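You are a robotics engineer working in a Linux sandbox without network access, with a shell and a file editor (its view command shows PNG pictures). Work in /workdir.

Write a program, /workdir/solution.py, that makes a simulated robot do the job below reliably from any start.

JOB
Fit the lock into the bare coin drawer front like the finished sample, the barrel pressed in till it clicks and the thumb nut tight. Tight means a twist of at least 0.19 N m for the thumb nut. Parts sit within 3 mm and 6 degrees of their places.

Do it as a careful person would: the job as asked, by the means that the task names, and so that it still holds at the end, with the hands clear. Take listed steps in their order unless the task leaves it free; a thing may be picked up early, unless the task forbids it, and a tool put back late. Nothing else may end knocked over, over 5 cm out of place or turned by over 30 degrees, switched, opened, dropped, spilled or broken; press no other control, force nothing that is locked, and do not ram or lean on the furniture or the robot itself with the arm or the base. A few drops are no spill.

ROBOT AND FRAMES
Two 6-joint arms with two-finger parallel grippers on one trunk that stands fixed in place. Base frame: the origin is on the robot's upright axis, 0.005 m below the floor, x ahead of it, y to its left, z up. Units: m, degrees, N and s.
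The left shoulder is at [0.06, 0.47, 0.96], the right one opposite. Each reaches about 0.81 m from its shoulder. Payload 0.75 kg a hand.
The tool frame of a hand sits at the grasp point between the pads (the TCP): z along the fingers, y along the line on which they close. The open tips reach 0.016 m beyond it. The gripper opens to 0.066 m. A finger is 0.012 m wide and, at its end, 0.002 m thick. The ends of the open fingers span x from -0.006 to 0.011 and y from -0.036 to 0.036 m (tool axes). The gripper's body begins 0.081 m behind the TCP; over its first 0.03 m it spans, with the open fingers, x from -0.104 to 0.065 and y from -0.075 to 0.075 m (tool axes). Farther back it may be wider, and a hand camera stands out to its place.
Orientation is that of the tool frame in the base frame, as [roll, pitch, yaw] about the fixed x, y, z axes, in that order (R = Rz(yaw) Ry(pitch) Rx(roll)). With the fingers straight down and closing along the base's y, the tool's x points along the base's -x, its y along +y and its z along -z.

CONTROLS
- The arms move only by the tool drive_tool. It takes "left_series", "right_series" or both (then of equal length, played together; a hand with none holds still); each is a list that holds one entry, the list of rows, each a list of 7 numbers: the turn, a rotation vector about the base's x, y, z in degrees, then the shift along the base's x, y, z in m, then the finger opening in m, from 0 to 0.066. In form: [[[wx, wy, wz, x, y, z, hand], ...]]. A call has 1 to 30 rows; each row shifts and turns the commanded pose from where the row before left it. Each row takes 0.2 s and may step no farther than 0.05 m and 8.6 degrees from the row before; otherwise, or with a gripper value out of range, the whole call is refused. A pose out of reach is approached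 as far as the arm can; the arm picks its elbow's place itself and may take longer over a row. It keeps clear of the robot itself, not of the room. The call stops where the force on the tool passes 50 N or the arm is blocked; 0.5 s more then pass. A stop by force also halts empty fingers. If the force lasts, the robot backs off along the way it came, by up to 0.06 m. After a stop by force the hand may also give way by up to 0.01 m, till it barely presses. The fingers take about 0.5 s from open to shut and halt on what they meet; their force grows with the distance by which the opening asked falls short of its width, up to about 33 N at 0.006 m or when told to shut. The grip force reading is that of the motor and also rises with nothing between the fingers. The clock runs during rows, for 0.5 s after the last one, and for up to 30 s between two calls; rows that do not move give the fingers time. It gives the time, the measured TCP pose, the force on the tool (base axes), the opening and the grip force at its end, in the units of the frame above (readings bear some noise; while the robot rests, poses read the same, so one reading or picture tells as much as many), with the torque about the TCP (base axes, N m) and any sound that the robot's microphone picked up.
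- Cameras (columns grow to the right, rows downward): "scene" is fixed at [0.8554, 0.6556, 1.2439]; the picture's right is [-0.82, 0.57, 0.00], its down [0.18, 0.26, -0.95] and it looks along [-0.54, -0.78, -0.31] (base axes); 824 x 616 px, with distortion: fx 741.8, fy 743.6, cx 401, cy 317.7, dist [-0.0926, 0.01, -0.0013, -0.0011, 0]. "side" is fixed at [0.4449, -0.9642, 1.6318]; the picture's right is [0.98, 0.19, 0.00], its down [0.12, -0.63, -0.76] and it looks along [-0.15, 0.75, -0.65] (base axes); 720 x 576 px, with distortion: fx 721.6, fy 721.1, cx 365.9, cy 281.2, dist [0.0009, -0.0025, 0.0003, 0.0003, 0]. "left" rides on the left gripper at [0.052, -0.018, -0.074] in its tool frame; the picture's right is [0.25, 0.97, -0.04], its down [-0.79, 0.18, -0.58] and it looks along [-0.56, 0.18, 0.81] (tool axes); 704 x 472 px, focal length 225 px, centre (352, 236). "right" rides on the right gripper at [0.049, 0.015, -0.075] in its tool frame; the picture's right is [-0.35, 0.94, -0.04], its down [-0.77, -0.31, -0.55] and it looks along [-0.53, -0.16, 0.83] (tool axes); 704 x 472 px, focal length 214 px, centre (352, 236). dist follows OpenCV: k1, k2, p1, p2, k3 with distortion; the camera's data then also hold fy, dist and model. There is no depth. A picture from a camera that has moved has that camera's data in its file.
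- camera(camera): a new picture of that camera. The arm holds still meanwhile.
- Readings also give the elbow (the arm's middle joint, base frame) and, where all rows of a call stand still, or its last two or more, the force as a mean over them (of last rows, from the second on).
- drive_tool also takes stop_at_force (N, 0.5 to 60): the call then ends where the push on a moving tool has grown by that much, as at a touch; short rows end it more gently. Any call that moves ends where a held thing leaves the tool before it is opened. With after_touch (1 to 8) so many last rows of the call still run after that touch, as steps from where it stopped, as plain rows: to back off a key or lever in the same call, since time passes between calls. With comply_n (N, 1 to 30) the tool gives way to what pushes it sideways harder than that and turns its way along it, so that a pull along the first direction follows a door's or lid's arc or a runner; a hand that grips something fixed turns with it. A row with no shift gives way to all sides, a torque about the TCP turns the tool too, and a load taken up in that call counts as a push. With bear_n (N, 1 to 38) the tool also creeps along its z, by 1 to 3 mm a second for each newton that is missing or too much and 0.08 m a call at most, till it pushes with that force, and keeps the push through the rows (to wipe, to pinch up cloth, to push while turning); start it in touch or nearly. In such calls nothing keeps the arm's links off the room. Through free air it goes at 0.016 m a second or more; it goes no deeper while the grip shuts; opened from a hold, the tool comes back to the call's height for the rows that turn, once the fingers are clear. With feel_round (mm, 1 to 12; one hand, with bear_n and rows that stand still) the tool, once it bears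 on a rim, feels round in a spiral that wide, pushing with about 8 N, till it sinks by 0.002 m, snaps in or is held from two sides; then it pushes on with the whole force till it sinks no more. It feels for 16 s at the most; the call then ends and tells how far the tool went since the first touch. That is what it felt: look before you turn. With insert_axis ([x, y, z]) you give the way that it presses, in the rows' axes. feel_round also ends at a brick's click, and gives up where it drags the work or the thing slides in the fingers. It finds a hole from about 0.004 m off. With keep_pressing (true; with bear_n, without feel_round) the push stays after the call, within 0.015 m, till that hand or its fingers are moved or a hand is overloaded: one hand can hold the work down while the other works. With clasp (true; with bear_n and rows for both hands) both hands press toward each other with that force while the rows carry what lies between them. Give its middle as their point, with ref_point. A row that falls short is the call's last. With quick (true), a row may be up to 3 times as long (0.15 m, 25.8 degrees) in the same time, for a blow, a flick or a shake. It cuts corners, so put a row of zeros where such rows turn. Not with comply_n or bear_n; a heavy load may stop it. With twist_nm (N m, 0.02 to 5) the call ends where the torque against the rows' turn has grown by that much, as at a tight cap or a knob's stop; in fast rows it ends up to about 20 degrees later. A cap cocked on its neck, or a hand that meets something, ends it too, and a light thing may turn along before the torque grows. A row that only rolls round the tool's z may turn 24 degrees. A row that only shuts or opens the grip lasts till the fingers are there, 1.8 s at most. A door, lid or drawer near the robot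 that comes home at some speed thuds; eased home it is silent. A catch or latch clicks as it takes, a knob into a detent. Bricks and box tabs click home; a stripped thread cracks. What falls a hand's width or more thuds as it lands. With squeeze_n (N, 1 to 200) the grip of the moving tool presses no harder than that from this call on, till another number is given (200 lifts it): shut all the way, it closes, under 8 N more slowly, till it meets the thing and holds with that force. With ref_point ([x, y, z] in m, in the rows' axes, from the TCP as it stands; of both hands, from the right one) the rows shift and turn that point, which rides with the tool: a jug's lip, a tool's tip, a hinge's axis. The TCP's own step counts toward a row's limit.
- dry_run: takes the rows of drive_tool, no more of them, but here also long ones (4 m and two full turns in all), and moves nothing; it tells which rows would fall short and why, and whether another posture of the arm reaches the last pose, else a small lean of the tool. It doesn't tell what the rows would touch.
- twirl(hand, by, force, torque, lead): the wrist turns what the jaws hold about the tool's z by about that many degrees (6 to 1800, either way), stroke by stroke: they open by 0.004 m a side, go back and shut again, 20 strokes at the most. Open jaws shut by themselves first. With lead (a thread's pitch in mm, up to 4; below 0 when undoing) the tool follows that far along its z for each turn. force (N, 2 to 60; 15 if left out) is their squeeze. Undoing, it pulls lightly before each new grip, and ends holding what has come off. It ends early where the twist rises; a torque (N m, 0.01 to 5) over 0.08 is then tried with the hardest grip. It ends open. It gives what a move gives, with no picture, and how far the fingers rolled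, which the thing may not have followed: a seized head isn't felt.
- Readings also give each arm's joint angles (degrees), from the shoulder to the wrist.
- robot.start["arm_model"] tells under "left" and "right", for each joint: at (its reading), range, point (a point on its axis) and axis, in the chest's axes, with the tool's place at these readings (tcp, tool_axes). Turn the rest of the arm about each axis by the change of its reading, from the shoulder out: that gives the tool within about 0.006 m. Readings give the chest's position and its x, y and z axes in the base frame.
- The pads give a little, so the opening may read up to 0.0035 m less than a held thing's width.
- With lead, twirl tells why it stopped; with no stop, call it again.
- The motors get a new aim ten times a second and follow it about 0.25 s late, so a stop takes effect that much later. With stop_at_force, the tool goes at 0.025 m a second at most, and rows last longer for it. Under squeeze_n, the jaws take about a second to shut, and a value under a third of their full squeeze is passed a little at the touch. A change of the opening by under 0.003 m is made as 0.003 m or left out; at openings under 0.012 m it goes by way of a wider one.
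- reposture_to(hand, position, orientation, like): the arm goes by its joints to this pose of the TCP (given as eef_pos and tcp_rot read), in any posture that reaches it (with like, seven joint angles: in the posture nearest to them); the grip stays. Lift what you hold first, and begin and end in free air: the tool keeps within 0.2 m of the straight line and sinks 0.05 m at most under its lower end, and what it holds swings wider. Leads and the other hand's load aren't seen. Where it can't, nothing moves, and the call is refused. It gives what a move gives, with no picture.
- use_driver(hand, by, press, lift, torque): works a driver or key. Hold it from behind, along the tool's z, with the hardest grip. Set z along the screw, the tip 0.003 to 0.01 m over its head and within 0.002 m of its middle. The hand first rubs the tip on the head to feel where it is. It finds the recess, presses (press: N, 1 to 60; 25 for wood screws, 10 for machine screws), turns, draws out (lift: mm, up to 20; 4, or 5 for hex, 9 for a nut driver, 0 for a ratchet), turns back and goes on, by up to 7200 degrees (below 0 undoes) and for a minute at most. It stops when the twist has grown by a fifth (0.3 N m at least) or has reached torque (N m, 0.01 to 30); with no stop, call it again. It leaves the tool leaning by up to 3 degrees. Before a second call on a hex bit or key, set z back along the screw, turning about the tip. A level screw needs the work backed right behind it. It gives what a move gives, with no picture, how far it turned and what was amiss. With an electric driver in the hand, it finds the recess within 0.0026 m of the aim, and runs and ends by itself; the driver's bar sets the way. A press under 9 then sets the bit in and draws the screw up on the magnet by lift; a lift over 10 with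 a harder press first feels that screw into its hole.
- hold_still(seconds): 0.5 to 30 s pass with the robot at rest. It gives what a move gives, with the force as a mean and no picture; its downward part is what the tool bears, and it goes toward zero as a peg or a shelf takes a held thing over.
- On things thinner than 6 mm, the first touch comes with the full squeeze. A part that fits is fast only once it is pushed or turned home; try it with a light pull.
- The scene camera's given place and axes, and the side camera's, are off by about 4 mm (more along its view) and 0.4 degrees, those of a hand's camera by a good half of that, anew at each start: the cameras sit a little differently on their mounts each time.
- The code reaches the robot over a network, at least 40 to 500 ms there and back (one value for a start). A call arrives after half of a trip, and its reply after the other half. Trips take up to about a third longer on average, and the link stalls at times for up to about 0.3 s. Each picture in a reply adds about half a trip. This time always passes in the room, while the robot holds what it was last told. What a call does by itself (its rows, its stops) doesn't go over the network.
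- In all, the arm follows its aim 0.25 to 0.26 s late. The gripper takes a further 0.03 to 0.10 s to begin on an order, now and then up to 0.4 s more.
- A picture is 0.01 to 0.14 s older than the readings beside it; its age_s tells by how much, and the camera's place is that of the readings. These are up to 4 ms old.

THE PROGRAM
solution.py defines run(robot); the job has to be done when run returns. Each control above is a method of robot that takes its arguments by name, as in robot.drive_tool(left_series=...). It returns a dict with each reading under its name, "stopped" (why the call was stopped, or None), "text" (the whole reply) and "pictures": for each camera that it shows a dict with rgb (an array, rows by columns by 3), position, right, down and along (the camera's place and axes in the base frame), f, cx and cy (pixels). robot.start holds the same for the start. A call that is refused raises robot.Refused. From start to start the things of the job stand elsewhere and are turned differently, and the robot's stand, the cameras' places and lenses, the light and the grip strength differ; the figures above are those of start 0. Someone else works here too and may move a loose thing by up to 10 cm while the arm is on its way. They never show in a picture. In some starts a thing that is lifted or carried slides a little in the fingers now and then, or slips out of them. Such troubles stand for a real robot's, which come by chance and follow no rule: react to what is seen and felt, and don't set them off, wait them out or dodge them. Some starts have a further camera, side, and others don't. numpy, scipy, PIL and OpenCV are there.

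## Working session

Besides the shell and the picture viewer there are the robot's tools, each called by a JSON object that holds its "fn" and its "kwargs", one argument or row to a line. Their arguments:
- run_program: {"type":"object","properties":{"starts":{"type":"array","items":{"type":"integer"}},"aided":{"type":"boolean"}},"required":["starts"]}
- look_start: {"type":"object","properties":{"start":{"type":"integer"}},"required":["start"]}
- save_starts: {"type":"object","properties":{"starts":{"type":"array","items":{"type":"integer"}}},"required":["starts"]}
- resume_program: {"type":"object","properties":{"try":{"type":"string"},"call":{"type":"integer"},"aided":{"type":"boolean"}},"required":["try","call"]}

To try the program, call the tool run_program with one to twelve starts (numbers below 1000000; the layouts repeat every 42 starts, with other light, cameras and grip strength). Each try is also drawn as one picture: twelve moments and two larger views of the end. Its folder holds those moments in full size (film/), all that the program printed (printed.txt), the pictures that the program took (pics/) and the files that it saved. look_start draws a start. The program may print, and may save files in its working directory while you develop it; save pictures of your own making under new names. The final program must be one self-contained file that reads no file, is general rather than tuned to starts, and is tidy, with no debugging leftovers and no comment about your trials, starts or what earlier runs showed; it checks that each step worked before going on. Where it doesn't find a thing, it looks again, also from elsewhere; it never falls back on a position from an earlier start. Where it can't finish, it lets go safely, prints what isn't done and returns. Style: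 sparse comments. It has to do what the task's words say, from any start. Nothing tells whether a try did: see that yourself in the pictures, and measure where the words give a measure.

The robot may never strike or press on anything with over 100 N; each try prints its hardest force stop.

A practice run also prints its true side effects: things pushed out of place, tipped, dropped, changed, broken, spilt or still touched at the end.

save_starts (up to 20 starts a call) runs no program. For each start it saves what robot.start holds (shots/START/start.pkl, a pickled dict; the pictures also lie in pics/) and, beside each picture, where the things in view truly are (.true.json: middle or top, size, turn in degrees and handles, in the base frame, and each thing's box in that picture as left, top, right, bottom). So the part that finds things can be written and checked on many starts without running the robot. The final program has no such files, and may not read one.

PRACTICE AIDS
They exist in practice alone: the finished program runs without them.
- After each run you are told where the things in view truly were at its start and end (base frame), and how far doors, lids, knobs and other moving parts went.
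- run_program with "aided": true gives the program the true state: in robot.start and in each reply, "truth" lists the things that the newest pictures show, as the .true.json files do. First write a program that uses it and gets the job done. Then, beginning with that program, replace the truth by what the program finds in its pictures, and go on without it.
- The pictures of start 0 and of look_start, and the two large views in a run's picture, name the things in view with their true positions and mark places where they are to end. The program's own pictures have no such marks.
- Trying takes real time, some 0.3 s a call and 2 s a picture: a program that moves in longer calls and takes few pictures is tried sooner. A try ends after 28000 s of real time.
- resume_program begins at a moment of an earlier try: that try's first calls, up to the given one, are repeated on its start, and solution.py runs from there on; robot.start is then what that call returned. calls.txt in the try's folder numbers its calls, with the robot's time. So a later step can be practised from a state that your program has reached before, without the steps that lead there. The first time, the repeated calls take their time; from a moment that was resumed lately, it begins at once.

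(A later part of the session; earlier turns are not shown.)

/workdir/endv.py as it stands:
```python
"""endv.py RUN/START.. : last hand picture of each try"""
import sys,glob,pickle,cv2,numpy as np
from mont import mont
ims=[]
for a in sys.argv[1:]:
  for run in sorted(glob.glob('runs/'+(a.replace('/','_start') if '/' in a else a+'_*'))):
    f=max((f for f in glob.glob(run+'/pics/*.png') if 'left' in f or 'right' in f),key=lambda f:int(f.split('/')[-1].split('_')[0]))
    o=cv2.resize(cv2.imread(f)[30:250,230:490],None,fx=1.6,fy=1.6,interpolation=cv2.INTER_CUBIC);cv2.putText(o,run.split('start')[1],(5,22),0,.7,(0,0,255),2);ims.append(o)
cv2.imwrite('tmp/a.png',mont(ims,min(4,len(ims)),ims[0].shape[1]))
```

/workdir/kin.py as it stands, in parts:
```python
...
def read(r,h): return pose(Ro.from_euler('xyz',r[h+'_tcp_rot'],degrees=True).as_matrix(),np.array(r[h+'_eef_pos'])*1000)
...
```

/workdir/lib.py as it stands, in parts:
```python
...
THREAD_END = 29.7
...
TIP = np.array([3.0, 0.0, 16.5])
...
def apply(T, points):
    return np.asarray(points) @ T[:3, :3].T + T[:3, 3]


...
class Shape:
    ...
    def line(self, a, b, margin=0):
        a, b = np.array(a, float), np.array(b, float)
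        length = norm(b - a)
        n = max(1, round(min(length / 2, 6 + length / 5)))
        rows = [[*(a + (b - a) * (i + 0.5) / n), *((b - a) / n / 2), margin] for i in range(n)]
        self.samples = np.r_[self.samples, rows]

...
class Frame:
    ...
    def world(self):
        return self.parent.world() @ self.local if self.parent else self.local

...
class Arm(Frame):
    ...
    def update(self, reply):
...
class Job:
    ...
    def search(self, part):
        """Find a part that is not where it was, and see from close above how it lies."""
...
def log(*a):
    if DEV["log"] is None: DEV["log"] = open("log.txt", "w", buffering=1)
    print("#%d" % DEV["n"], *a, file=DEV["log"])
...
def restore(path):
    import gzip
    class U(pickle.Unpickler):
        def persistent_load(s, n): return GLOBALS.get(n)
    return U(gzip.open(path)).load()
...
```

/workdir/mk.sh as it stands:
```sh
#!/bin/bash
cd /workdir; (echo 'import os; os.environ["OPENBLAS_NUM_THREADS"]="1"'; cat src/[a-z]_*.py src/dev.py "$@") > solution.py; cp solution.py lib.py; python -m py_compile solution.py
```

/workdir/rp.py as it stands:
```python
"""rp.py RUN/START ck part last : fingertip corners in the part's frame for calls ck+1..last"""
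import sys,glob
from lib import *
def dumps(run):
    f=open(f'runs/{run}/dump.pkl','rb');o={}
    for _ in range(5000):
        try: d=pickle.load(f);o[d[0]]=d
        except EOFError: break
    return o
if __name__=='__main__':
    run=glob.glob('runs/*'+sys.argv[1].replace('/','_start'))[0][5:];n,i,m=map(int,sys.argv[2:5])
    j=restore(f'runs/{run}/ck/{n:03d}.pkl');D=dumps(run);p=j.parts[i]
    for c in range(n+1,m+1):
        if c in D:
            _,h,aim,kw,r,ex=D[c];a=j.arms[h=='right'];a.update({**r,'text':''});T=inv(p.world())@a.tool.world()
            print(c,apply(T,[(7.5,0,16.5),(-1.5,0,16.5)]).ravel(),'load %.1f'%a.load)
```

```bash
cd /workdir && sed -n 292,706p src/e_job.py
```

```text
        views = [View(pictures[camera.name], camera) for camera in self.cameras]
        self.find_tray(views)
        if self.find(views, self.sample, self.ahead(), 480, SEEN):
            self.bare = circle(140, *self.sample.local[:2, 3])
        if not self.find(views, self.front, self.ahead(), 300, SEEN):
            self.search(self.front)
        self.visit_front()
        self.visit_front(65)
        if not self.find_tray(views):
            for y in (-200, -400, 0, 200):
                if self.find_tray([self.view(self.overlook(self.ahead() + (0, y, 0), 220).camera)]):
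                    break
            else:
                raise GiveUp("the parts tray was not found")
        middle = np.r_[self.tray_outline.mean(0), 0]
        for shift in ((20, 0), (0, 70), (0, -70), (70, 0)):
            missing = [part for part in (self.nut, self.barrel, self.cam, *self.bars) if not part.parent]
            if missing:
                self.look(self.overlook(middle + (*shift, 0)))
                for part in missing:
                    self.find([self.latest], part, middle, 130)
        if self.cam.parent:
            self.rails = self.cam.level()
        self.bare = np.r_[self.bare, apply(self.scene.sized(self.front), self.front.footprint())[:, :2]]
        self.surveyed = True
        if self.stretch(self.front.world()[:3, 3]) > 20:
            self.feel_table()

    def visit_front(self, height=130):
        """Look at the front from above, wherever it has got to."""
        for _ in range(4):
            if self.front.strayed:
                self.search(self.front)
            arm = self.overlook(self.front.world()[:3, 3], height)
            self.front.strayed = not self.look(arm, self.front)[0]
            if not self.front.strayed:
                return arm
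        raise GiveUp("the front could not be made out")

    def as_expected(self, arm, part):
        """Look at a loose part and tell whether it lies as it was thought to."""
        expected = part.world()
        part.strayed = not self.look(arm, *self.with_base(part))[-1]
        if part in self.bars and part.parent is self.table and not (part.strayed or part.tipped or part.propped):
            self.check_direction(part)
        return not part.strayed and (part.symmetry > 4 or abs(part.world() - expected)[:2, :2].max() < 0.3)

    def with_base(self, part):
        return [self.front, part] if part.parent is self.front else [part]

    def check_direction(self, bar):
        """A bar looks much the same either way round, so compare both."""
        score, _ = self.scene.likeness(self.latest, bar, sigmas(0, 1, 2, 0))
        self.scene.turn_round(bar)
        if self.scene.likeness(self.latest, bar, sigmas(0, 1, 2, 0))[0] < score + 0.02:
            self.scene.turn_round(bar)

    # ------------------------------------------------------------ planning

    def seats(self, part):
        """The poses that the part may end in."""
        if part.tipped:
            return self.stands(part)
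        if part in self.bars:
            taken = [bar.local[1, 3] for bar in self.bars if bar in self.fitted and bar is not part]
            places = [turn @ flat(0.2 - PIN_X, GUIDE_Y, PLATE_TOP) for turn in self.front.turns]
            places = [T for T in places if all(T[1, 3] * y < 0 for y in taken)]
        elif part is self.barrel:
            places = [flat(z=HOLE_FLOOR)]
        else:
            x, y = np.clip(apply(self.barrel.local, SHOULDER * UP)[:2] / 2, -0.5, 0.5)
            places = [flat(x, y, HOLE_FLOOR + SHOULDER, np.pi / 2) if part is self.cam
                      else flat(x, y, self.nut_height())]
        return np.array([self.front.world() @ pose(T[:3, :3], T[:3, 3] * self.scene.scale) @ turn
                         for T in places for turn in part.turns])

    def nut_height(self):
        return THREAD_END if self.tight else max(THREAD_START - PITCH * self.turns, THREAD_END)

    def stands(self, part):
        """Poses on free spots from which a tipped part drops a quarter turn nearer to upright."""
        spots = self.spots(part, 18, 1)
        cost = self.exposure(spots[:, :3, 3]) + 3 * self.scene.rng.random(len(spots))
        spots = spots[np.argsort(cost)[:300 // part.symmetry]]
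        T = pose(rot(part.posture.righting), 13 * UP) @ flat(z=-part.size[2] / 2) @ part.turns
        return (spots[:, None] @ T).reshape(-1, 4, 4)

    def grasps(self, part):
        """Tool poses in the part's frame, and a cost for each."""
        height = 1 if part.tipped else {self.barrel: 11.5, self.cam: -0.5}.get(part, 1)
        sides = max(part.symmetry, 2)
        slides = (0, -10, 7) if part in self.bars else (0,)
        if part.propped and part.size[0] > 50:
            slides = range(-24, 25, 8)
        options = [(hand_pose((slide, 0, height + tip_depth(tilt)), i * 2 * np.pi / sides, tilt), abs(slide) / 10)
                   for i in range(sides) for tilt in (TILTS[2::2] if part.tipped else TILTS)
                   for slide in slides]
        if part.posture.handle is not None and not part.propped:
            handle = pose(part.posture.handle[:3, :3], part.posture.handle[:3, 3] * self.scene.scale)
            options += [(turn @ handle @ hand_pose(tip_depth(tilt) * UP, yaw, tilt), 0)
                        for turn in part.turns for yaw, tilt in ((np.pi, -LEAN), (0, LEAN))]
        return map(np.array, zip(*options))

    def on_table(self, points):
        """How far the points lie inside the area that is known to be table."""
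        bounds = ConvexHull(np.r_[self.bare, self.tray_outline]).equations
        return -(points[..., :2] @ bounds[:, :2].T + bounds[:, 2]).max(-1)

    def exposure(self, points):
        """A cost for places from which a thing could tumble off the table."""
        return np.where(self.in_tray(points) > 0, 1, 4) * ramp(self.on_table(points), 60, 15) ** 2

    def crowding(self, points, but, room=6):
        """A cost for sets of points that come near other things, the tray's rim or unknown ground."""
        gaps = [p.shape.gaps(apply(inv(self.scene.sized(p)), points))
                for p in (self.sample, self.front, *self.parts) if p.parent and but not in (p, p.parent)]
        above = points[..., 2] - self.table.local[2, 3]
        gaps.append([np.maximum(abs(self.in_tray(points) - 3) - 6, above - TRAY_RIM).min(-1),
                     np.maximum(self.on_table(points) + 110, above - 45).min(-1)])
        return 20 * (ramp(np.concatenate(gaps), room, -4) ** 2).sum(0)

    def awkwardness(self, arm, poses, part, spare):
        points = hand_points(part.size[1] * self.scene.scale + spare)
        cost = arm.effort(poses)
        cost[cost < 1000] += self.crowding(spread_over(poses[cost < 1000], points), part)
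        return cost

    def spots(self, part, room=9, symmetry=None):
        """Free poses in the tray and on the table between it and the front."""
        points = grid(np.r_[self.bare[-4:], self.tray_outline].mean(0), 330, 12)
        points = points[self.on_table(points) > 15]
        points[:, 2] = self.table.local[2, 3] + TRAY_FLOOR * (self.in_tray(points) > 0)
        points = points[self.on_rails(points) < -15 - part.size[0] / 2]
        yaws = np.arange(0, 2 * np.pi / (symmetry or part.symmetry) - 0.01, np.pi / 8)
        poses = (np.array([flat(*p) for p in points])[:, None] @ [flat(yaw=a) for a in yaws]).reshape(-1, 4, 4)
        cost = self.crowding(spread_over(poses, part.footprint()[::2]), part, room + 12 * part.tipped)
        return poses[cost <= np.sort(cost)[20]]

    def plan(self, part, holder=None):
        """Choose the arm, the grasp and where to put the part: its seat, or a spot for a new grasp."""
        grasps, costs = self.grasps(part)
        seats = self.seats(part)
        costs = costs + max(part.failures - 1, 0) * self.scene.rng.random(len(costs))
        seated = {arm: costs + 2 * self.awkwardness(arm, seats[:, None] @ grasps, part, 2).min(0)
                  for arm in self.arms}
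        floor = min(cost.min() for cost in seated.values())
        if holder:
            firsts = {holder: (inv(part.local)[None], np.zeros(1))}
            cost = 2 * self.awkwardness(holder, seats @ inv(part.local), part, 2)
            best = cost.min() - floor - 3, holder, None, None
        else:
            firsts = {arm: (grasps, self.awkwardness(arm, part.level() @ grasps, part, 12) + costs)
                      for arm in self.arms}
            total = np.array([firsts[arm][1] + seated[arm] - floor for arm in self.arms])
            a, g = np.unravel_index(total.argmin(), total.shape)
            best = total[a, g], self.arms[a], grasps[g], None
        spots = self.spots(part) if best[0] > HANDOVER else np.zeros((0, 4, 4))
        exposure = self.exposure(spots[:, :3, 3])
        for arm, (held, picking) in firsts.items():
            some = np.argsort(picking)[:24]
            held, picking = held[some], picking[some] + HANDOVER
            if not len(spots) or picking[0] > best[0]:
                continue
            for other in self.arms:
                some = np.flatnonzero(seated[other] < floor + 30)
                if not len(some):
                    continue
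                taken, seating = grasps[some], seated[other][some] - floor
                bound = (exposure + (arm.effort(spots[:, None] @ held) + picking).min(1)
                         + (other.effort(spots[:, None] @ taken) + seating).min(1))
                order = np.argsort(bound)
                for i in np.r_[order[:30], order[30:400:8]]:
                    if bound[i] > best[0] - 0.2:
                        break
                    giving = self.awkwardness(arm, spots[i] @ held, part, 8) + picking
                    taking = self.awkwardness(other, spots[i] @ taken, part, 12) + seating
                    cost = giving.min() + taking.min() + exposure[i]
                    if cost < best[0]:
                        best = cost, arm, held[giving.argmin()], spots[i]
        if best[0] >= 900 or floor >= 1000:
            raise GiveUp(f"no arm can bring the {part.name} to its place")
        return best[1:]

    # ------------------------------------------------------------ handling

    def clear(self, arm):
        low = self.table.local[2, 3] + 68 - arm.tip()[2]
        return arm.rise(low + 6) if low > 0 else True

    def park(self, arm):
        if not arm.parked:
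            self.clear(arm)
            x, y, _ = arm.shoulder
            arm.move(hand_pose((x + 230, y * 0.8, self.table.local[2, 3] + 200), -np.sign(y) * 0.5), step=45)
            arm.parked = True

    def travel(self, arm, goal, opening=None):
        for other in self.arms:
            if other is not arm:
                self.park(other)
        return self.clear(arm) and arm.move(goal, opening)

    def poke(self, point, goal):
        """The arm and the most upright pose for putting the fingertips on a point and drawing them to a goal."""
        options = []
        for arm, tilt in product((self.nearest_arm(point), *self.arms), (-40 * DEG, *TILTS[TILTS <= 0])):
            T = hand_pose(point, arm.bearing(point), tilt) @ flat(*PAD - TIP)
            efforts = np.minimum(arm.effort(np.array([T, flat(*(goal - point)[:2]) @ T])), 1000)
            options.append((efforts @ (2, 1), arm, T))
        return min(options, key=lambda option: option[0])[1:]

    def feel_table(self):
        """Find by touch how far the table goes on toward the robot."""
        line = self.front.world()[:3, 3] - np.outer(np.arange(0, 300, 5), (1, 0, 0))
        for point in line[self.on_table(line) < -35][:12:4]:
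            arm, goal = self.poke(point, point)
            self.travel(arm, flat(z=40) @ goal, 0)
            felt = abs(arm.guide(arm.tool, TIP, goal, -10, 4, 14)[2]) < 6 and arm.load > arm.TOUCH
            if felt:
                self.bare = np.r_[arm.tip()[:2] + [(28, -60), (28, 60)], self.bare]
            arm.relax()
            self.clear(arm)
            if not felt:
                break

    def draw_near(self, goal):
        """Pull the bare front by its hole to where a hand can stand upright over it."""
        self.pulls += 1
        self.visit_front()
        arm, hook = self.poke(apply(self.front.world(), HOLE_FLOOR * UP), goal)
        hook = inv(self.front.world()) @ hook
        self.travel(arm, flat(z=40) @ self.front.world() @ hook, 60)
        if not self.look(arm, self.front)[0]:
            return
        arm.grip(0)
        arm.guide(arm.tool, TIP, self.front.world() @ hook, -3, 2.5, 16)
        self.slide_front(arm, goal, 0)

    def slide_front(self, arm, goal, opening):
        start = arm.tip()
        arm.drag(start + goal - self.front.world()[:3, 3])
        self.front.local = flat(*(arm.tip() - start)[:2]) @ self.front.local
        self.scene.loosen(self.front, SLID)
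        arm.grip(opening)
        arm.rise(40)
        self.visit_front()

    def drag_clear(self, part):
        """With the fingertips on top, draw a part away from what keeps the fingers from getting round it."""
        top = apply(self.scene.sized(part), part.size[2] * UP)
        foot = apply(self.scene.sized(part), part.footprint())
        ways = np.c_[circle(60, n=16), np.zeros(16)]
        cost = sum(self.crowding(foot + share * ways[:, None], part, 15) for share in (0.3, 0.6, 1))
        goal = top + ways[(cost + self.exposure(top + ways)).argmin()]
        arm, touch = self.poke(top, goal)
        self.travel(arm, flat(z=45) @ touch, 0)
        arm.guide(arm.tool, TIP, touch, -5, 1.5, 16)
        arm.drag(goal)
        arm.rise(40)
        part.misses += 1
        part.strayed = self.disturbed = True

    def stretch(self, points):
        return np.min([norm(points[..., :2] - arm.shoulder[:2], axis=-1) for arm in self.arms], axis=0) - EASY_REACH

    def front_place(self, cost):
        """The place of least cost to which the front can slide freely."""
        start = self.front.world()[:3, 3]
        goals = grid(start, 210, 7) + start[2] * UP
        goals = goals[self.on_table(goals) > 10]
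        foot = apply(self.scene.sized(self.front), self.front.footprint())
        for goal in goals[np.argsort(norm(goals - start, axis=1) + cost(goals))]:
            crowding = self.crowding(foot + np.linspace(0, 1, 6)[:, None, None] * (goal - start), self.front, 8)
            if crowding.max() <= crowding[0] + 0.1:
                return goal
        return start

    def nearer_place(self):
        """If the front is beyond easy reach, a better place for it."""
        stretch = self.stretch(self.front.world()[:3, 3])
        if stretch < 0:
            return None
        goal = self.front_place(lambda goals: 3 * np.maximum(self.stretch(goals) + 20, 0)
                                + 60 * (self.stretch(goals) > -8) + 10 * self.exposure(goals))
        return goal if self.stretch(goal) < stretch - 10 else None

    def reach_for(self, arm, part, grasp, overshoot=3):
        """From close above, put the open fingers round a part and shut them."""
        by_pin = part in self.bars and abs(grasp[0, 1]) > 0.7
        breadth = (PIN_WIDTH if by_pin else part.size[1]) * self.scene.scale
        aside = flat(*4.5 * part.posture.handle[:3, 0]) if by_pin else np.eye(4)
        arm.guide(arm.tool, PAD, part.level() @ aside @ grasp, part.size[2] + 6, 1.5)
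        seen = self.look(arm, *self.with_base(part))
        if not (any(seen) if part in self.fitted else seen[-1]):
            return False
        offset = arm.guide(arm.tool, PAD, part.level() @ aside @ grasp, 0, 1.1, 20, overshoot)
        allowed = min(4, 0.55 * part.size[2])
        if offset[2] > allowed and not by_pin:
            # A finger has come down on something beside the part.
            arm.relax()
            arm.grip(breadth + 3.5)
            offset = arm.guide(arm.tool, PAD, part.level() @ grasp, 0, 1.5, 8, overshoot)
        if part.tipped or part.propped:
            allowed = max(8, 0.6 * part.size[2])
        if not -overshoot - 0.5 < offset[2] < allowed or norm(offset[:2]) > 3 + 2 * by_pin:
            return False
        if by_pin:
            arm.relax()
            arm.guide(arm.tool, PAD, part.level() @ grasp, offset[2] + 2, 1.2, 6)
        arm.grip(0)
        self.held_width = arm.width
        return arm.width > 2 and -1 < breadth - arm.width < 4.5 + 3 * (part.tipped or part.propped)

    def pick(self, arm, part, grasp):
        opening = part.size[1] * self.scene.scale + 12
        self.travel(arm, flat(z=70) @ part.level() @ grasp, 60)
        if not self.as_expected(arm, part):
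            return False
        arm.move(flat(z=40) @ part.level() @ grasp, opening)
        if not self.reach_for(arm, part, grasp):
            arm.grip(opening)
            arm.rise(40)
            part.strayed = True
            part.misses += 1
            part.doubts += [part.world()[:3, 3]] * (part.misses > 1)
            return False
        # The pads centre the part and square it to their faces.
        T = inv(arm.tool.world()) @ part.world()
        R = rot(np.cross(T[:3, :3] @ grasp[:3, 1], (0, 1, 0)))
        middle = apply(T, apply(grasp, PAD))
        T = flat(*middle * (1, 0, 1)) @ pose(R) @ flat(*-middle) @ T
        self.scene.put(part, arm.tool, T, about_pads(T, GRIPPED * (2 if part is self.nut else 1)))
        part.seen_in_hand, part.misses, part.doubts = False, 0, []
        self.clear(arm)
        return self.still_held(arm, part)

    def still_held(self, arm, part):
        """Tell whether the grip is as it was. If not, put the part down or note where it fell."""
        if arm.width > max(self.held_width - 3, 1.5):
            return True
        arm.grip(0)
        print(f"The {part.name} {'slid in' if arm.width > 1.5 else 'fell from'} the fingers and has to be taken again.")
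        if arm.width > 1.5:
            spot = self.free_spot(arm, part)
            arm.rise(20)
            self.travel(arm, flat(z=85) @ spot @ inv(part.local))
            arm.guide(part, np.zeros(3), spot, 32, 3)
            for _ in range(16):
                if arm.load > arm.TOUCH or arm.width < 1.5 or arm.nudge(-4 * UP):
                    break
            self.let_go(arm, part, self.table, 0)
        self.scene.put(part, self.table, flat(*arm.tip()[:2]), SLID)
        self.disturbed = True
        for other in self.loose():
            other.strayed |= norm(other.world()[:2, 3] - arm.tip()[:2]) < 60
        self.clear(arm)
        return False

    def free_spot(self, arm, part):
        spots = self.spots(part)
        poses = spots @ inv(part.local)
        places = spots[:, :3, 3]
        cost = norm(places - arm.tip(), axis=1) / 50 + 4 * (self.in_tray(places) < 0) + self.exposure(places)
        some = np.argsort(cost + arm.effort(poses))[:200]
        return spots[some[(cost[some] + self.awkwardness(arm, poses[some], part, 12)).argmin()]]

    def let_go(self, arm, part, parent, height):
        """Release a part that is expected to settle level at a height over its new parent."""
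        arm.relax()
        arm.grip(max(arm.width + 6, 13))
        T = inv(parent.world()) @ part.world()
        self.scene.put(part, parent, flat(*T[:2, 3], height, heading(T)), sigmas(0.3, 1.5, 1, 0.3))
        part.strayed, part.propped = part.tipped or part.propped, False
        arm.rise(30)

    def set_down(self, arm, part, spot=None):
        spot = self.free_spot(arm, part) if spot is None else spot
        self.travel(arm, flat(z=60) @ spot @ inv(part.local))
        if self.still_held(arm, part):
            self.look(arm, part)
            arm.guide(part, np.zeros(3), spot, -8, 2.0, 16)
            if self.still_held(arm, part):
                self.let_go(arm, part, self.table, TRAY_FLOOR * (self.in_tray(spot[:3, 3]) > 0))
                arm.rise(35, 60)
                if not part.strayed:
                    self.as_expected(arm, part)

    def lay_flat(self, part):
        """Move a part that may rest on something to a free spot."""
        if part.misses % 3 == 2 and self.may_lean(part, part.local):
            return self.drag_clear(part)
        grasps, costs = self.grasps(part)
        costs = costs + 2 * part.misses * self.scene.rng.random(len(costs))
        total = np.array([costs + self.awkwardness(arm, part.level() @ grasps, part, 12) for arm in self.arms])
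        a, g = np.unravel_index(total.argmin(), total.shape)
        if self.pick(self.arms[a], part, grasps[g]):
            self.set_down(self.arms[a], part)

    def insert(self, arm, part):
        """Bring a held part into its seat, let go and tell whether it sits right."""
        scene, origin, grasp = self.scene, np.zeros(3), inv(part.local)
        seats = self.seats(part)
        choice = self.awkwardness(arm, seats @ grasp, part, 2).argmin()
        if part.tipped:
            self.set_down(arm, part, seats[choice])
            return False

        def seat():
            return self.seats(part)[choice]

        def offset():
            scene.loosen(self.front, sigmas(0, 0.3, 0.5, 0))
            self.look(arm, self.front, part)
            return (part.world() - seat())[:3, 3]
```

```bash
cd /workdir && cat src/d_arm.py; cat src/dev.py; cat tc.py
```

```text
# ---------------------------------------------------------------- arms

class Arm(Frame):
    """One arm. As a frame it is the tool pose from the joint readings plus their estimated offsets."""

    JOINTS = [0, 1, 3, 4, 5, 6]
    REACH = 592.0  # shoulder to wrist, a little short of stretched out
    WRIST_RANGE = np.array([118, 170]) * DEG
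    TOUCH = 7.0  # N, more than friction explains
    STIFFNESS = np.array([43, 265, 227, 10, 37, 10]) * 1e3  # N mm per radian
    SLACK = sigmas(0.35, 0.3, 0.7, 0.7)

    def __init__(self, robot, side, scene, sounds):
        super().__init__(side)
        self.robot, self.scene, self.sounds = robot, scene, sounds
        start, model = robot.start, robot.start["arm_model"][side]
        self.zero = np.radians(model["at"])[self.JOINTS]
        self.points = (np.array(model["point"])[self.JOINTS] + start["chest position"]) * 1000
        axes = np.array(model["axis"])[self.JOINTS]
        self.axes = axes / norm(axes, axis=1)[:, None]
        self.shoulder = self.points[1]
        self.home = self.aim = self.tool_reading(start)
        self.wrist = apply(inv(self.home), self.points[4])
        self.joints, self.offsets = self.zero, np.zeros(6)
        self.opening, self.parked = 66.0, False
        scene.put(self, None, self.home, np.diag([0.7, 0.8, 1.2, 2, 2.5, 2.5]) * DEG)
        self.tool = scene.put(Frame(side + " fingers"), self, np.eye(4), self.SLACK)
        mount = inv(self.home) @ camera_pose(start["pictures"][side])
        self.camera = scene.put(Frame(side), self.tool, mount, sigmas(0.25, 0.25, 2, 3))
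        self.update(start)

    def forward(self, joints):
        """The tool pose and the twist of each joint about the base's origin."""
        T, twists = np.eye(4), np.zeros((2, 6, 3))
        for i, (axis, point, angle) in enumerate(zip(self.axes, self.points, joints - self.zero)):
            twists[:, i] = T[:3, :3] @ axis, apply(T, point)
            R = rot(axis * angle)
            T = T @ pose(R, point - R @ point)
        return T @ self.home, np.c_[twists[0], np.cross(twists[1], twists[0])].T

    def inverse(self, goal, joints=None):
        if joints is None:
            out, home = ((apply(T, self.wrist) - self.shoulder)[:2] for T in (goal, self.home))
            swing = np.arctan2(cross2(home, out), home @ out) * self.axes[0, 2]
            joints = np.array([self.zero[0] + swing, 0.5, 1.1, 0, 1.5, self.roll(goal)])
        weight = np.array([200, 200, 200, 1, 1, 1])
        for _ in range(50):
            T, twists = self.forward(joints)
            rest = inv(T) @ goal
            error = np.r_[rotvec(rest[:3, :3]), rest[:3, 3]] * weight
            if norm(error) < 0.02:
                break
            J = adjoint(inv(T)) @ twists * weight[:, None]
            step = np.linalg.solve(J.T @ J + 4 * np.eye(6), J.T @ error)
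            joints = joints + step * min(1, 0.3 / abs(step).max())
        return joints

    def wrist_vector(self, poses):
        return poses[..., :3, :3] @ self.wrist + poses[..., :3, 3] - self.shoulder

    def bearing(self, point):
        return np.arctan2(point[1] - self.shoulder[1], point[0] - self.shoulder[0])

    def roll(self, poses):
        """The last joint's angle, roughly: zero with the camera toward the shoulder."""
        back = -self.wrist_vector(poses) * (1, 1, 0)
        x, y = ((back * poses[..., :3, i]).sum(-1) for i in (0, 1))
        return np.arctan2(-y, x) * np.sign(self.axes[5] @ self.home[:3, 2])

    def within_reach(self, T):
        out = self.wrist_vector(T)
        excess = norm(out[:2]) - np.sqrt(max((self.REACH + 6) ** 2 - out[2] ** 2, 1))
        return flat(*(-max(excess, 0) * out[:2] / norm(out[:2]))) @ T

    def twists(self):
        return self.joint_twists

    def correct(self, change):
        self.offsets = self.offsets + change
        self.local, self.joint_twists = self.forward(self.joints + self.offsets)

    def tool_reading(self, reply):
        R = Rotation.from_euler("xyz", reply[self.name + "_tcp_rot"], degrees=True).as_matrix()
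        return pose(R, np.array(reply[self.name + "_eef_pos"]) * 1000)

    def update(self, reply):
        self.reading = self.tool_reading(reply)
        self.width = reply[self.name + "_width"] * 1000
        # Joint friction shows mostly as a force along the arm, so take the part across it.
        out = self.wrist_vector(self.reading)[:2]
        self.load = np.r_[-0.2 * out / norm(out), 1] @ reply[self.name + "_contact_force"]
        self.torque = -self.reading[:3, 2] @ reply[self.name + "_moment"]
        self.sounds += [word.strip(",.") for line in reply["text"].splitlines()
                        if line.startswith("heard") for word in line.split()]
        joints = self.inverse(self.reading, np.radians(reply[self.name + "_joint angles"])[self.JOINTS])
        self.scene.fade(self.tool, 0.95 * np.exp(-3 * norm(joints - self.joints)), self.SLACK)
        self.scene.loosen(self, np.eye(6) * 0.1 * DEG * np.sqrt(norm(joints - self.joints)))
        self.joints = joints
        self.correct(0)
        self.tool.shape = finger_shape(self.width)

    def drive(self, aims, opening=None, **options):
        """Play a list of commanded poses, one row each or more where the step is long."""
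        if opening is not None:
            self.opening = float(np.clip(opening, 0, 66))
        rows = []
        for aim in aims:
            turn = rotvec(aim[:3, :3] @ self.aim[:3, :3].T) / DEG
            shift = (aim[:3, 3] - self.aim[:3, 3]) / 1000
            n = int(max(norm(turn) / 8.4, norm(shift) / 0.048)) + 1
            rows += [np.r_[turn / n, shift / n, self.opening / 1000].tolist()] * n
            self.aim = aim
        for i in range(0, len(rows), 30):
            reply = self.robot.drive_tool(**{self.name + "_series": [rows[i:i + 30]]}, **options)
            self.update(reply)
            if reply["stopped"] or "at its end" in reply["text"]:
                self.aim = self.reading
                return reply["stopped"] or "a joint is at its end"
            if "out of reach" in reply["text"] and norm(self.aim - self.reading) > 25:
                self.aim = self.reading
        return None

    def grip(self, opening):
        self.drive([self.aim] * 2, opening)

    def as_read(self, goal):
        """What the arm reads when its tool is truly at goal."""
        joints = self.inverse(self.within_reach(goal @ inv(self.tool.local)))
        return self.forward(joints - self.offsets)[0]

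    def recall(self, low, high, share=0.0):
        """The command cannot be read back: in free air, pull its record toward the measured pose."""
        lag = self.aim[:3, 3] - self.reading[:3, 3]
        lean = rotvec(self.reading[:3, :3] @ self.aim[:3, :3].T)
        lag = np.r_[lag[:2] * (1 - share), np.clip(lag[2], low, high)]
        self.aim = pose(rot(share * lean) @ self.aim[:3, :3], self.reading[:3, 3] + lag)

    def move(self, goal, opening=None, step=35):
        """A straight move through free air that ends up to about a centimetre too high."""
        self.parked = False
        target = self.as_read(goal)
        for _ in range(3):
            begin = self.aim[:3, 3]
            way = target[:3, 3] - self.reading[:3, 3]
            end = self.within_reach(flat(z=6 if way[2] < -norm(way[:2]) else 13) @ target)
            first, last = self.inverse(self.aim, self.joints), self.inverse(end)
            last[4:] = np.clip(last[4:], -self.WRIST_RANGE, self.WRIST_RANGE)
            turn = max(abs(last - first).max(), norm(rotvec(end[:3, :3] @ self.aim[:3, :3].T)))
            n = int(max(norm(way) / step, turn / (7 * DEG))) + 1
            path = [pose(self.forward(first + (last - first) * s)[0][:3, :3],
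                         begin + (end[:3, 3] - begin) * s)
                    for s in np.cumsum([0.5] + [1] * (n - 1) + [0.35, 0.15]) / n]
            if self.drive([self.within_reach(T) for T in path], opening):
                return False
            if abs(self.load) > self.TOUCH + 2:
                break
            self.recall(-6, 15, 0.5)
            if self.reading[2, 3] > target[2, 3] - 6:
                break
        return True

    def rise(self, height, opening=None):
        return self.move(flat(z=height) @ self.tool.world(), opening, step=14)

    def nudge(self, shift, turn=np.zeros(3), about=None):
        """A small shift, and turn about a point. The command never strays far sideways."""
        lever = np.zeros(3) if about is None else self.tool.world()[:3, 3] - about
        step = shift + rot(turn) @ lever - lever
        lag = (self.aim - self.reading)[:2, 3]
        step[:2] -= lag * max(1 - 7 / (norm(lag) + 1e-9), 0)
        lean = rotvec(self.aim[:3, :3] @ self.reading[:3, :3].T)
        turn = turn - lean * max(1 - 1.5 * DEG / (norm(lean) + 1e-9), 0)
        n = int(norm(step) / 5) + 1
        return self.drive([pose(rot(turn * s) @ self.aim[:3, :3], self.aim[:3, 3] + step * s)
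                           for s in np.arange(1, n + 1) / n])

    def give(self, joints, point):
        """How far the joints yield for each newton that presses down at the point."""
        return self.forward(joints)[1].T @ np.r_[np.cross(UP, point), -UP] / self.STIFFNESS

    def press(self, more):
        """Add to the downward push without adding a sideways one."""
        joints = self.inverse(self.aim, self.joints)
        step = more * self.give(self.joints, apply(self.reading, TIP))
        n = int(abs(more) / 3) + 1
        return self.drive([self.forward(joints + step * (i + 1) / n)[0] for i in range(n)])

    def bear(self, force):
        for _ in range(5):
            if abs(force - self.load) < 3 or self.press(np.clip(force - self.load, -9, 9)):
                break

    def relax(self):
        first, last = self.inverse(self.aim, self.joints), self.inverse(flat(z=1) @ self.reading, self.joints)
        n = int(abs(self.load) / 8) + 1
        self.drive([self.forward(first + (last - first) * min((i + 1) / n, 1))[0] for i in range(n + 1)])

    def guide(self, frame, point, goal, height, tolerance, steps=12, overshoot=99):
        """Steer a point of the tool or its load over the goal and down to a height above it.

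        Ends early at a touch. Gives the point's offset from the goal.
        """
        for step in range(steps + 1):
            here = apply(frame.world(), point)
            offset = here - apply(goal, point)
            turn = rotvec(goal[:3, :3] @ frame.world()[:3, :3].T)
            miss, drop = norm(offset[:2]), offset[2] - height
            aligned = miss < tolerance and norm(turn) < 2 * DEG * tolerance
            if step == steps or (step and self.load > self.TOUCH) or (aligned and -overshoot < drop < 1):
                return offset
            if drop > 11:
                drop -= 8
            elif drop <= -overshoot:
                drop = -4
            else:
                drop = np.clip(drop, 1.5, 3) if drop >= 1 and miss < 2.5 * tolerance - 0.5 else 0
            if self.nudge(np.r_[-offset[:2] * (0.7 if miss < 4 else 0.9), -drop], 0.8 * turn, here):
                return apply(frame.world(), point) - apply(goal, point)
            if apply(frame.world(), point)[2] < here[2] - 2 and 0 < self.load < 4.5:
                self.recall(-4, 4)

    def drag(self, goal):
        """Draw the fingertips to a goal while they bear lightly on what is under them."""
        for _ in range(40):
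            rest = (goal - self.tip())[:2]
            if norm(rest) < 5 or norm((self.aim - self.reading)[:2, 3]) > 35:
                break
            step = flat(*rest * min(0.7, 8 / norm(rest)), np.clip(0.6 * (self.load - 7), -3, 3))
            if self.drive([step @ self.aim]):
                break
        self.relax()

    def tip(self):
        return apply(self.tool.world(), TIP)

    def effort(self, poses):
        """How awkward it is to work at these tool poses; 1000 or more is impossible."""
        out = self.wrist_vector(poses) + 20 * UP
        reach = norm(out, axis=-1)
        tilt = np.arccos(np.clip(-poses[..., 2, 2], -1, 1))
        bend = np.arccos((out * poses[..., :3, 2]).sum(-1) / reach) - np.arccos(ramp(reach, 0, 612))
        roll = abs(self.roll(poses))
        beyond = (reach > self.REACH) | (bend > self.WRIST_RANGE[0]) | (roll > 162 * DEG) | (tilt > 44 * DEG)
        return ((tilt / (18 * DEG)) ** 2 + 3 * ramp(reach, 565, self.REACH) ** 2
                + 0.1 * roll + 3 * ramp(roll, 145 * DEG, 162 * DEG) ** 2 + 1000 * beyond)


class Wrench:
    """Turns a gripped nut clockwise about the vertical, pressing on it and steering it over a point."""

    def __init__(self, arm, nut, over):
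        self.arm, self.over, self.start = arm, over, arm.tool.world()
        self.middle = apply(inv(self.start), nut) * (1, 0, 1)
        self.angle, self.push, self.shift, self.stopped = 0.0, 8.0, np.zeros(3), None
        arm.bear(self.push)
        self.lag = arm.inverse(arm.aim, arm.joints) - self.joints(0)

    def joints(self, angle):
        axis = apply(self.start, self.middle)
        T = self.arm.as_read(flat(*axis + self.shift, -angle) @ flat(*-axis) @ self.start)
        joints = self.arm.inverse(T)
        return joints + self.push * self.arm.give(joints, apply(T, self.middle))

    def miss(self):
        return (self.over - apply(self.arm.tool.world(), self.middle)) * (1, 1, 0)

    def turn(self, step, force):
        arm = self.arm
        self.push += np.clip(0.5 * (force - arm.load), -6, 6)
        self.shift = np.clip(self.shift + 0.6 * self.miss(), -7, 7)
        angles = self.angle + np.linspace(0, step, int(abs(step) / (8.1 * DEG)) + 2)[1:]
        self.angle = angles[-1]
        self.stopped = self.stopped or arm.drive([arm.forward(self.joints(a) + self.lag)[0] for a in angles])

    def centre(self):
        for _ in range(6):
            if norm(self.miss()) > 0.7:
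                self.turn(0, 10)


# ================================================================ DEV ONLY
import pickle, os, time, sys, traceback
np.set_printoptions(precision=1, suppress=True, linewidth=220, floatmode="fixed")
cv2.setNumThreads(1)
DEV = dict(n=0, job=None, log=None, truth={}, calls=0, max=2200, wall=6000, t0=time.time())
def log(*a):
    if DEV["log"] is None: DEV["log"] = open("log.txt", "w", buffering=1)
    print("#%d" % DEV["n"], *a, file=DEV["log"])
class Spy:
    def __init__(s, robot): s.r = robot; s.start = robot.start; s.Refused = robot.Refused
    def __getstate__(s): return {}
    def __getattr__(s, name):
        if name.startswith("__") or name == "r": raise AttributeError(name)
        def call(**kw):
            DEV["calls"] += 1
            if DEV["calls"] > DEV["max"] or time.time() - DEV["t0"] > DEV["wall"]: raise SystemExit("watchdog")
            if name == "camera" or DEV.get("dirty"): save("after")
            DEV["dirty"] = name == "camera"
            r = getattr(s.r, name)(**kw); DEV["n"] += 1; DEV["last"] = r
            if r.get("truth"):
                DEV["truth"] = r["truth"]
                if name == "camera": pickle.dump((DEV["n"], [t for t in r["truth"] if "lock" in t["name"] or "nut" in t["name"] or "front" in t["name"] or "parts tray" in t["name"]]), open("truth.pkl", "ab"))
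            if name == "camera":
                c = dict(r["pictures"][kw["camera"]]); c["rgb"] = cv2.imencode(".png", c["rgb"], [cv2.IMWRITE_PNG_COMPRESSION, 0])[1]; pickle.dump((kw["camera"], c), open("ck/%03d.pic" % DEV["n"], "wb"))
            elif name != "dry_run":
                h = kw.get("hand") or ("left" if "left_series" in kw else "right")
                extra = [l for l in r["text"].split("\n") if not l.startswith(("left_", "right_", "clock", "chest", "left joints", "right joints", "stops so far"))]
                with open("dump.pkl", "ab") as f: pickle.dump((DEV["n"], h, [a for a in DEV["job"].arms if a.name == h][0].aim, kw, {k: v for k, v in r.items() if k.startswith(h) or k in ("stopped", "clock")}, extra), f)
                fs = [f.name for f in traceback.extract_stack()[-5:-1] if f.name not in ("drive", "g")][-2:]
                log("   ", "/".join(fs), "t%.0f" % r["clock"], np.array(r[h + "_eef_pos"]) * 1000, "lag", [a for a in DEV["job"].arms if a.name == h][0].aim[:3, 3] - np.array(r[h + "_eef_pos"]) * 1000, "F", np.array(r[h + "_contact_force"]), "M", r[h + "_moment"][2], "w%.1f" % (r[h + "_width"] * 1000), "g%.0f" % r[h + "_gripper_force"], *(["!!", r["stopped"], extra] if extra or r["stopped"] else []))
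            return r
        return call
def save(tag):
    if DEV["job"] is not None:
        os.makedirs("ck", exist_ok=True)
        import gzip, io
        class P(pickle.Pickler):
            def persistent_id(s, o):
                if isinstance(o, type) and o.__name__ in GLOBALS and GLOBALS[o.__name__] is o and o.__name__ not in ("Rotation",): return o.__name__
                if isinstance(o, View): return "None"
        with gzip.open("ck/%03d.pkl" % DEV["n"], "wb", 1) as f: P(f).dump(DEV["job"])
def restore(path):
    import gzip
    class U(pickle.Unpickler):
        def persistent_load(s, n): return GLOBALS.get(n)
    return U(gzip.open(path)).load()
def resumed(robot, run, n):
    job = restore("/workdir/runs/%s/ck/%03d.pkl" % (run, n)); spy = Spy(robot); job.robot = spy
    for a in job.arms: a.robot = spy
    DEV.update(job=job, n=n); return job
_observe, _match = Scene.observe, Scene.match
def _mat(self, *a):
    f = _match(self, *a); DEV.setdefault("scores", []).append(f.score); return f
def _obs(self, view, frame, *more, **kw):
    DEV["scores"] = []; a = inv(view.camera.world()) @ frame.world(); s = _observe(self, view, frame, *more, **kw)
    d = inv(a) @ inv(view.camera.world()) @ frame.world()
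    log("      see", view.camera.name, frame.name, "/".join("%.2f" % x for x in DEV["scores"]), *(["d", rotvec(d[:3, :3]) / DEG, d[:3, 3], "k%.3f" % self.scale] if s else ["--"]))
    return s
Scene.observe, Scene.match = _obs, _mat
def rel(job, p):
    T = inv(job.front.world()) @ p.world(); return np.r_[T[:3, 3]/job.scene.scale, rotvec((flat(yaw=-heading(T))@T)[:3, :3])[:2]/DEG, heading(T)/DEG]
def true_of(p):
    ts = [t for t in DEV["truth"] if t["name"] == dict(front="bare coin drawer front", barrel="lock barrel", bar="locking bar", cam="lock cam", nut="thumb nut").get(p.name)]
    if not ts: return "none"
    t = min(ts, key=lambda t: norm(np.array(t["centre"]) * 1000 - p.world()[:3, 3]))
    return "%.0f,%.0f,%.0f y%.0f t%.0f" % (t["centre"][0] * 1000, t["centre"][1] * 1000, t["foot_top_z"][0] * 1000, t["yaw"], t["tilt"])
_pin = Scene.pin_shows
def _p(self, *a):
    r = _pin(self, *a)
    if traceback.extract_stack()[-2].name == "in_place" or traceback.extract_stack()[-3].name == "check_direction": log("   pin", traceback.extract_stack()[-3].name, "%.2f edge %.2f" % (r, a[2].score))
    return r
Scene.pin_shows = _p
def _wrap(name):
    f = getattr(Job, name, None)
    def g(self, *a, **k):
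        t = time.process_time(); ps = [x for x in a if isinstance(x, Part)]; names = [x.name for x in a if isinstance(x, Frame)]
        if name != "look": log(">>", name, *names)
        r = f(self, *a, **k); p = ps[0] if ps else None
        if name == "look":
            for p in ps:
                if p is not self.front and p.parent and self.front.parent and norm(rel(self, p)[:2]) < 70: log("rel", p.name, rel(self, p))
            if DEV["truth"] and self.nut in self.fitted and self.front in ps: log("TRUE", *["%s %s %.0f" % (t["name"][-6:], np.array(t["centre"]) * 1000, t["yaw"]) for t in DEV["truth"] if t["name"] in ("thumb nut", "bare coin drawer front")], *["%s %.0f/%.0f" % (t["name"][5:], t["yaw"], t["tilt"]) for t in DEV["truth"] if t["name"] in ("lock cam", "lock barrel")])
        else: log("<<", name, *names, r if isinstance(r, (bool, str, np.bool_)) else "", *([p.world()[:3, 3], "%.0f" % (heading(p.world())/DEG)] if p and p.parent else []), *(["rel", rel(self, p)] if p and p.parent is self.front else []), *(["TIPPED%d" % [q is p.posture for q in p.postures].index(True)] if p and p.tipped else []), *(["PROP%.0f" % (np.arccos(min(p.world()[2, 2], 1)) / DEG)] if p and p.propped else []), *(["TRUE", true_of(p)] if name == "search" and DEV["truth"] else []), *(["turns %.2f" % self.turns, self.tight] if name == "stroke" else [rel(self, self.nut), "turns %.2f" % self.turns] if name == "upright" else [self.front.world()[:2, 3], "%.0f" % self.stretch(self.front.world()[:3, 3])] if name in ("draw_near", "push_back") else []), "cpu %.1f" % (time.process_time()-t))
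        return r
    if f: setattr(Job, name, g)
for _n in "survey find search inspect lay_flat check_whole pick set_down insert look plan stroke draw_near push_back drag_clear press_shoulders check_fitted upright withdraw".split(): _wrap(_n)
_Job = Job.__init__
def _init(self, robot):
    _Job(self, robot if isinstance(robot, Spy) else Spy(robot)); DEV["job"] = self
Job.__init__ = _init
GLOBALS = globals()
"""tc.py RUN... : fingertip clearance over the cam in the last strokes"""
import sys,glob,re
from lib import *
import lib
from rp import dumps
lib.log=lambda *a:None
for a in sys.argv[1:]:
  for run in sorted(glob.glob('runs/*'+a.replace('/','_start')+('' if '/' in a else '_*'))):
    D=dumps(run[5:]);L=open(run+'/log.txt').read().split('\n');ns=[int(l.split()[0][1:]) for l in L if re.search('stroke/turn',l)]
    if not ns: continue
    cks=sorted(int(f.split('/')[-1][:-4]) for f in glob.glob(run+'/ck/*.pkl'));G={}
    for n in ns: G.setdefault(max(c for c in cks if c<n),[]).append(n)
    out=[]
    for c in sorted(G)[-int(os.environ.get('K',2)):]:
        job=restore(run+'/ck/%03d.pkl'%c);h=[];top=job.front.world()[2,3]+THREAD_END*job.scene.scale;tq=[]
        for n in [G[c][0]-1]+G[c]:
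            _,hand,aim,kw,r,ex=D[n];arm=job.arms[hand=='right'];arm.update(dict(r,text=''));h.append(apply(arm.tool.world(),TIP+[(x,y,0) for x in(-4,4) for y in(-12,12)])[:,2].min()-top);tq.append(arm.torque)
        out.append('%.1f>%.1f(%d)'%(h[0],min(h),max(tq)*100))
    f=open(run+'/truth.pkl','rb');y={}
    while 1:
        try:n,ts=pickle.load(f)
        except EOFError:break
        y.update({t['name']:t['yaw'] for t in ts})
    sk=(y['lock cam']-y['bare coin drawer front']+90)%180-90 if 'lock cam' in y else np.nan
    print(run[5:].replace('_start','/'),*out,'cam%.0f'%sk,end=' | ')
  print()
```

```bash
cd /workdir && ./mk.sh && python endv.py 037/163 037/133 2>&1 | tail -3; cp old/final_037.py solution.py; cat runs/037_start163/printed.txt | tail -3; grep -n "THREAD_END\|THREAD_START\|CAM_TOP\|NUT_TOP\|^TIP\|SHOULDER =" src/a_geo.py src/b_vision.py src/c_scene.py | head -20; grep -n "def nut_shape" -A22 src/a_geo.py; grep -n "def cam_shape" -A14 src/a_geo.py
```

```text
The lock is fitted: the barrel clicked home and the nut took 0.42 N m.
src/a_geo.py:29:SHOULDER = 19.2
src/a_geo.py:32:CAM_TOP = 5.6
src/a_geo.py:33:NUT_TOP = 14.0
src/a_geo.py:34:THREAD_START = 35.5
src/a_geo.py:35:THREAD_END = 29.7
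src/a_geo.py:42:TIP = np.array([3.0, 0.0, 16.5])
src/a_geo.py:238:    return Shape().prism(rect(74.3, 21.8), 0.4, CAM_TOP, holes)
src/a_geo.py:242:    shape = Shape().prism(circle(25.35, n=36), z + 3.3, z + NUT_TOP, [circle(6.3)])
src/a_geo.py:247:    shape = nut_shape(BOARD_TOP + THREAD_END)
src/a_geo.py:248:    for diameter, top in ((190, 0), (150, PLATE_TOP + BAR_TOP), (78, THREAD_END)):
src/c_scene.py:78:    return Part("nut", "red", Posture(shape, (26, 26, NUT_TOP), 16),
src/c_scene.py:80:                Posture(Tipped(shape, (0, 180), NUT_TOP, 0), (26, 26, 11), 16, righting, flat(z=-1)))
241:def nut_shape(z=0):
242-    shape = Shape().prism(circle(25.35, n=36), z + 3.3, z + NUT_TOP, [circle(6.3)])
243-    return shape.prism(circle(12, n=18), z, z + 3.3, [circle(6.3)])
244-
245-
246-def sample_shape():
247-    shape = nut_shape(BOARD_TOP + THREAD_END)
248-    for diameter, top in ((190, 0), (150, PLATE_TOP + BAR_TOP), (78, THREAD_END)):
249-        shape.hull([(*p, z) for p in circle(diameter) for z in (0, BOARD_TOP + top)])
250-    return shape
251-
252-
253-def finger_shape(opening):
254-    shape = Shape()
255-    for side in (1, -1):
256-        def place(points):
257-            return (np.array(points) + (0, opening / 2, 0)) * (1, side, 1)
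258-        tip = place([(x, y, 15) for y in (0.05, 2.73) for x in (7.48, -1.48)])
259-        root = place([(x, y, -45) for y in (5.96, 28.94) for x in (19.88, -23.27)])
260-        for a, b in ((tip[0], tip[1]), (tip[1], tip[0]), (tip[1], root[1]),
261-                     (tip[2], 0.4 * tip[2] + 0.6 * root[2])):
262-            shape.line(a, b)
263-        shape.hull(np.r_[tip, root])
236:def cam_shape():
237-    holes = [rect(12, 12), circle(8.15, GUIDE_Y), circle(8.15, -GUIDE_Y)]
238-    return Shape().prism(rect(74.3, 21.8), 0.4, CAM_TOP, holes)
239-
240-
241-def nut_shape(z=0):
242-    shape = Shape().prism(circle(25.35, n=36), z + 3.3, z + NUT_TOP, [circle(6.3)])
243-    return shape.prism(circle(12, n=18), z, z + 3.3, [circle(6.3)])
244-
245-
246-def sample_shape():
247-    shape = nut_shape(BOARD_TOP + THREAD_END)
248-    for diameter, top in ((190, 0), (150, PLATE_TOP + BAR_TOP), (78, THREAD_END)):
249-        shape.hull([(*p, z) for p in circle(diameter) for z in (0, BOARD_TOP + top)])
250-    return shape
```

View /workdir/tmp/a.png

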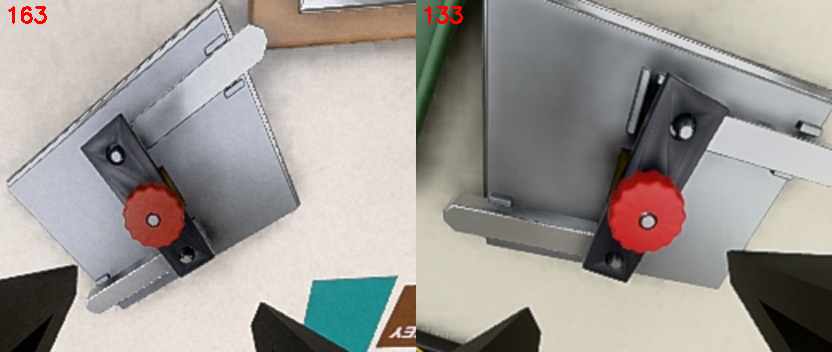

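```bash
cd /workdir && cat > tc2.py <<'E'
"""tc2.py RUN[/START]... : plots of tip height, load and torque in the last strokes"""
import sys,glob,re
from lib import *
import lib
from rp import dumps
lib.log=lambda *a:None
tiles=[]
for a in sys.argv[1:]:
  for run in sorted(glob.glob('runs/*'+a.replace('/','_start')+('' if '/' in a else '_*'))):
    D=dumps(run[5:]);L=open(run+'/log.txt').read().split('\n');ns=[int(l.split()[0][1:]) for l in L if re.search('stroke/turn|stroke/relax',l)]
    if not ns: continue
    cks=sorted(int(f.split('/')[-1][:-4]) for f in glob.glob(run+'/ck/*.pkl'));G={}
    for n in ns: G.setdefault(max(c for c in cks if c<n),[]).append(n)
    R=[]
    for c in sorted(G)[-3:]:
        job=restore(run+'/ck/%03d.pkl'%c);top=job.front.world()[2,3]+THREAD_END*job.scene.scale
        for n in [G[c][0]-1]+G[c]:
            _,hand,aim,kw,r,ex=D[n];arm=job.arms[hand=='right'];arm.update(dict(r,text=''));R.append((apply(arm.tool.world(),TIP+[(x,y,0) for x in(-4,4) for y in(-12,12)])[:,2].min()-top,arm.load,arm.torque,arm.width))
        R.append((np.nan,)*4)
    R=np.array(R[-64:]);im=np.full((170,330,3),255,np.uint8)
    for v in range(-6,10,2): cv2.line(im,(0,100-v*10),(330,100-v*10),(225,225,225) if v else (0,0,0))
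    for k,(s,col) in enumerate(((10,(255,0,0)),(2,(0,160,0)),(200,(0,0,255)))):
        for i in range(len(R)-1):
            if np.isfinite(R[i:i+2,k]).all(): cv2.line(im,(5*i,int(100-s*R[i,k])),(5*i+5,int(100-s*R[i+1,k])),col,1,cv2.LINE_AA)
    cv2.putText(im,run[5:].replace('_start','/'),(3,165),0,.45,(0,0,0));im[:,-1]=im[-1]=0;tiles.append(im)
while len(tiles)%4: tiles.append(tiles[0]*0)
cv2.imwrite('tmp/a.png',np.vstack([np.hstack(tiles[i:i+4]) for i in range(0,len(tiles),4)]))
E
python tc2.py 035 032 2>&1 | tail -3
```

```text
(no output)
```

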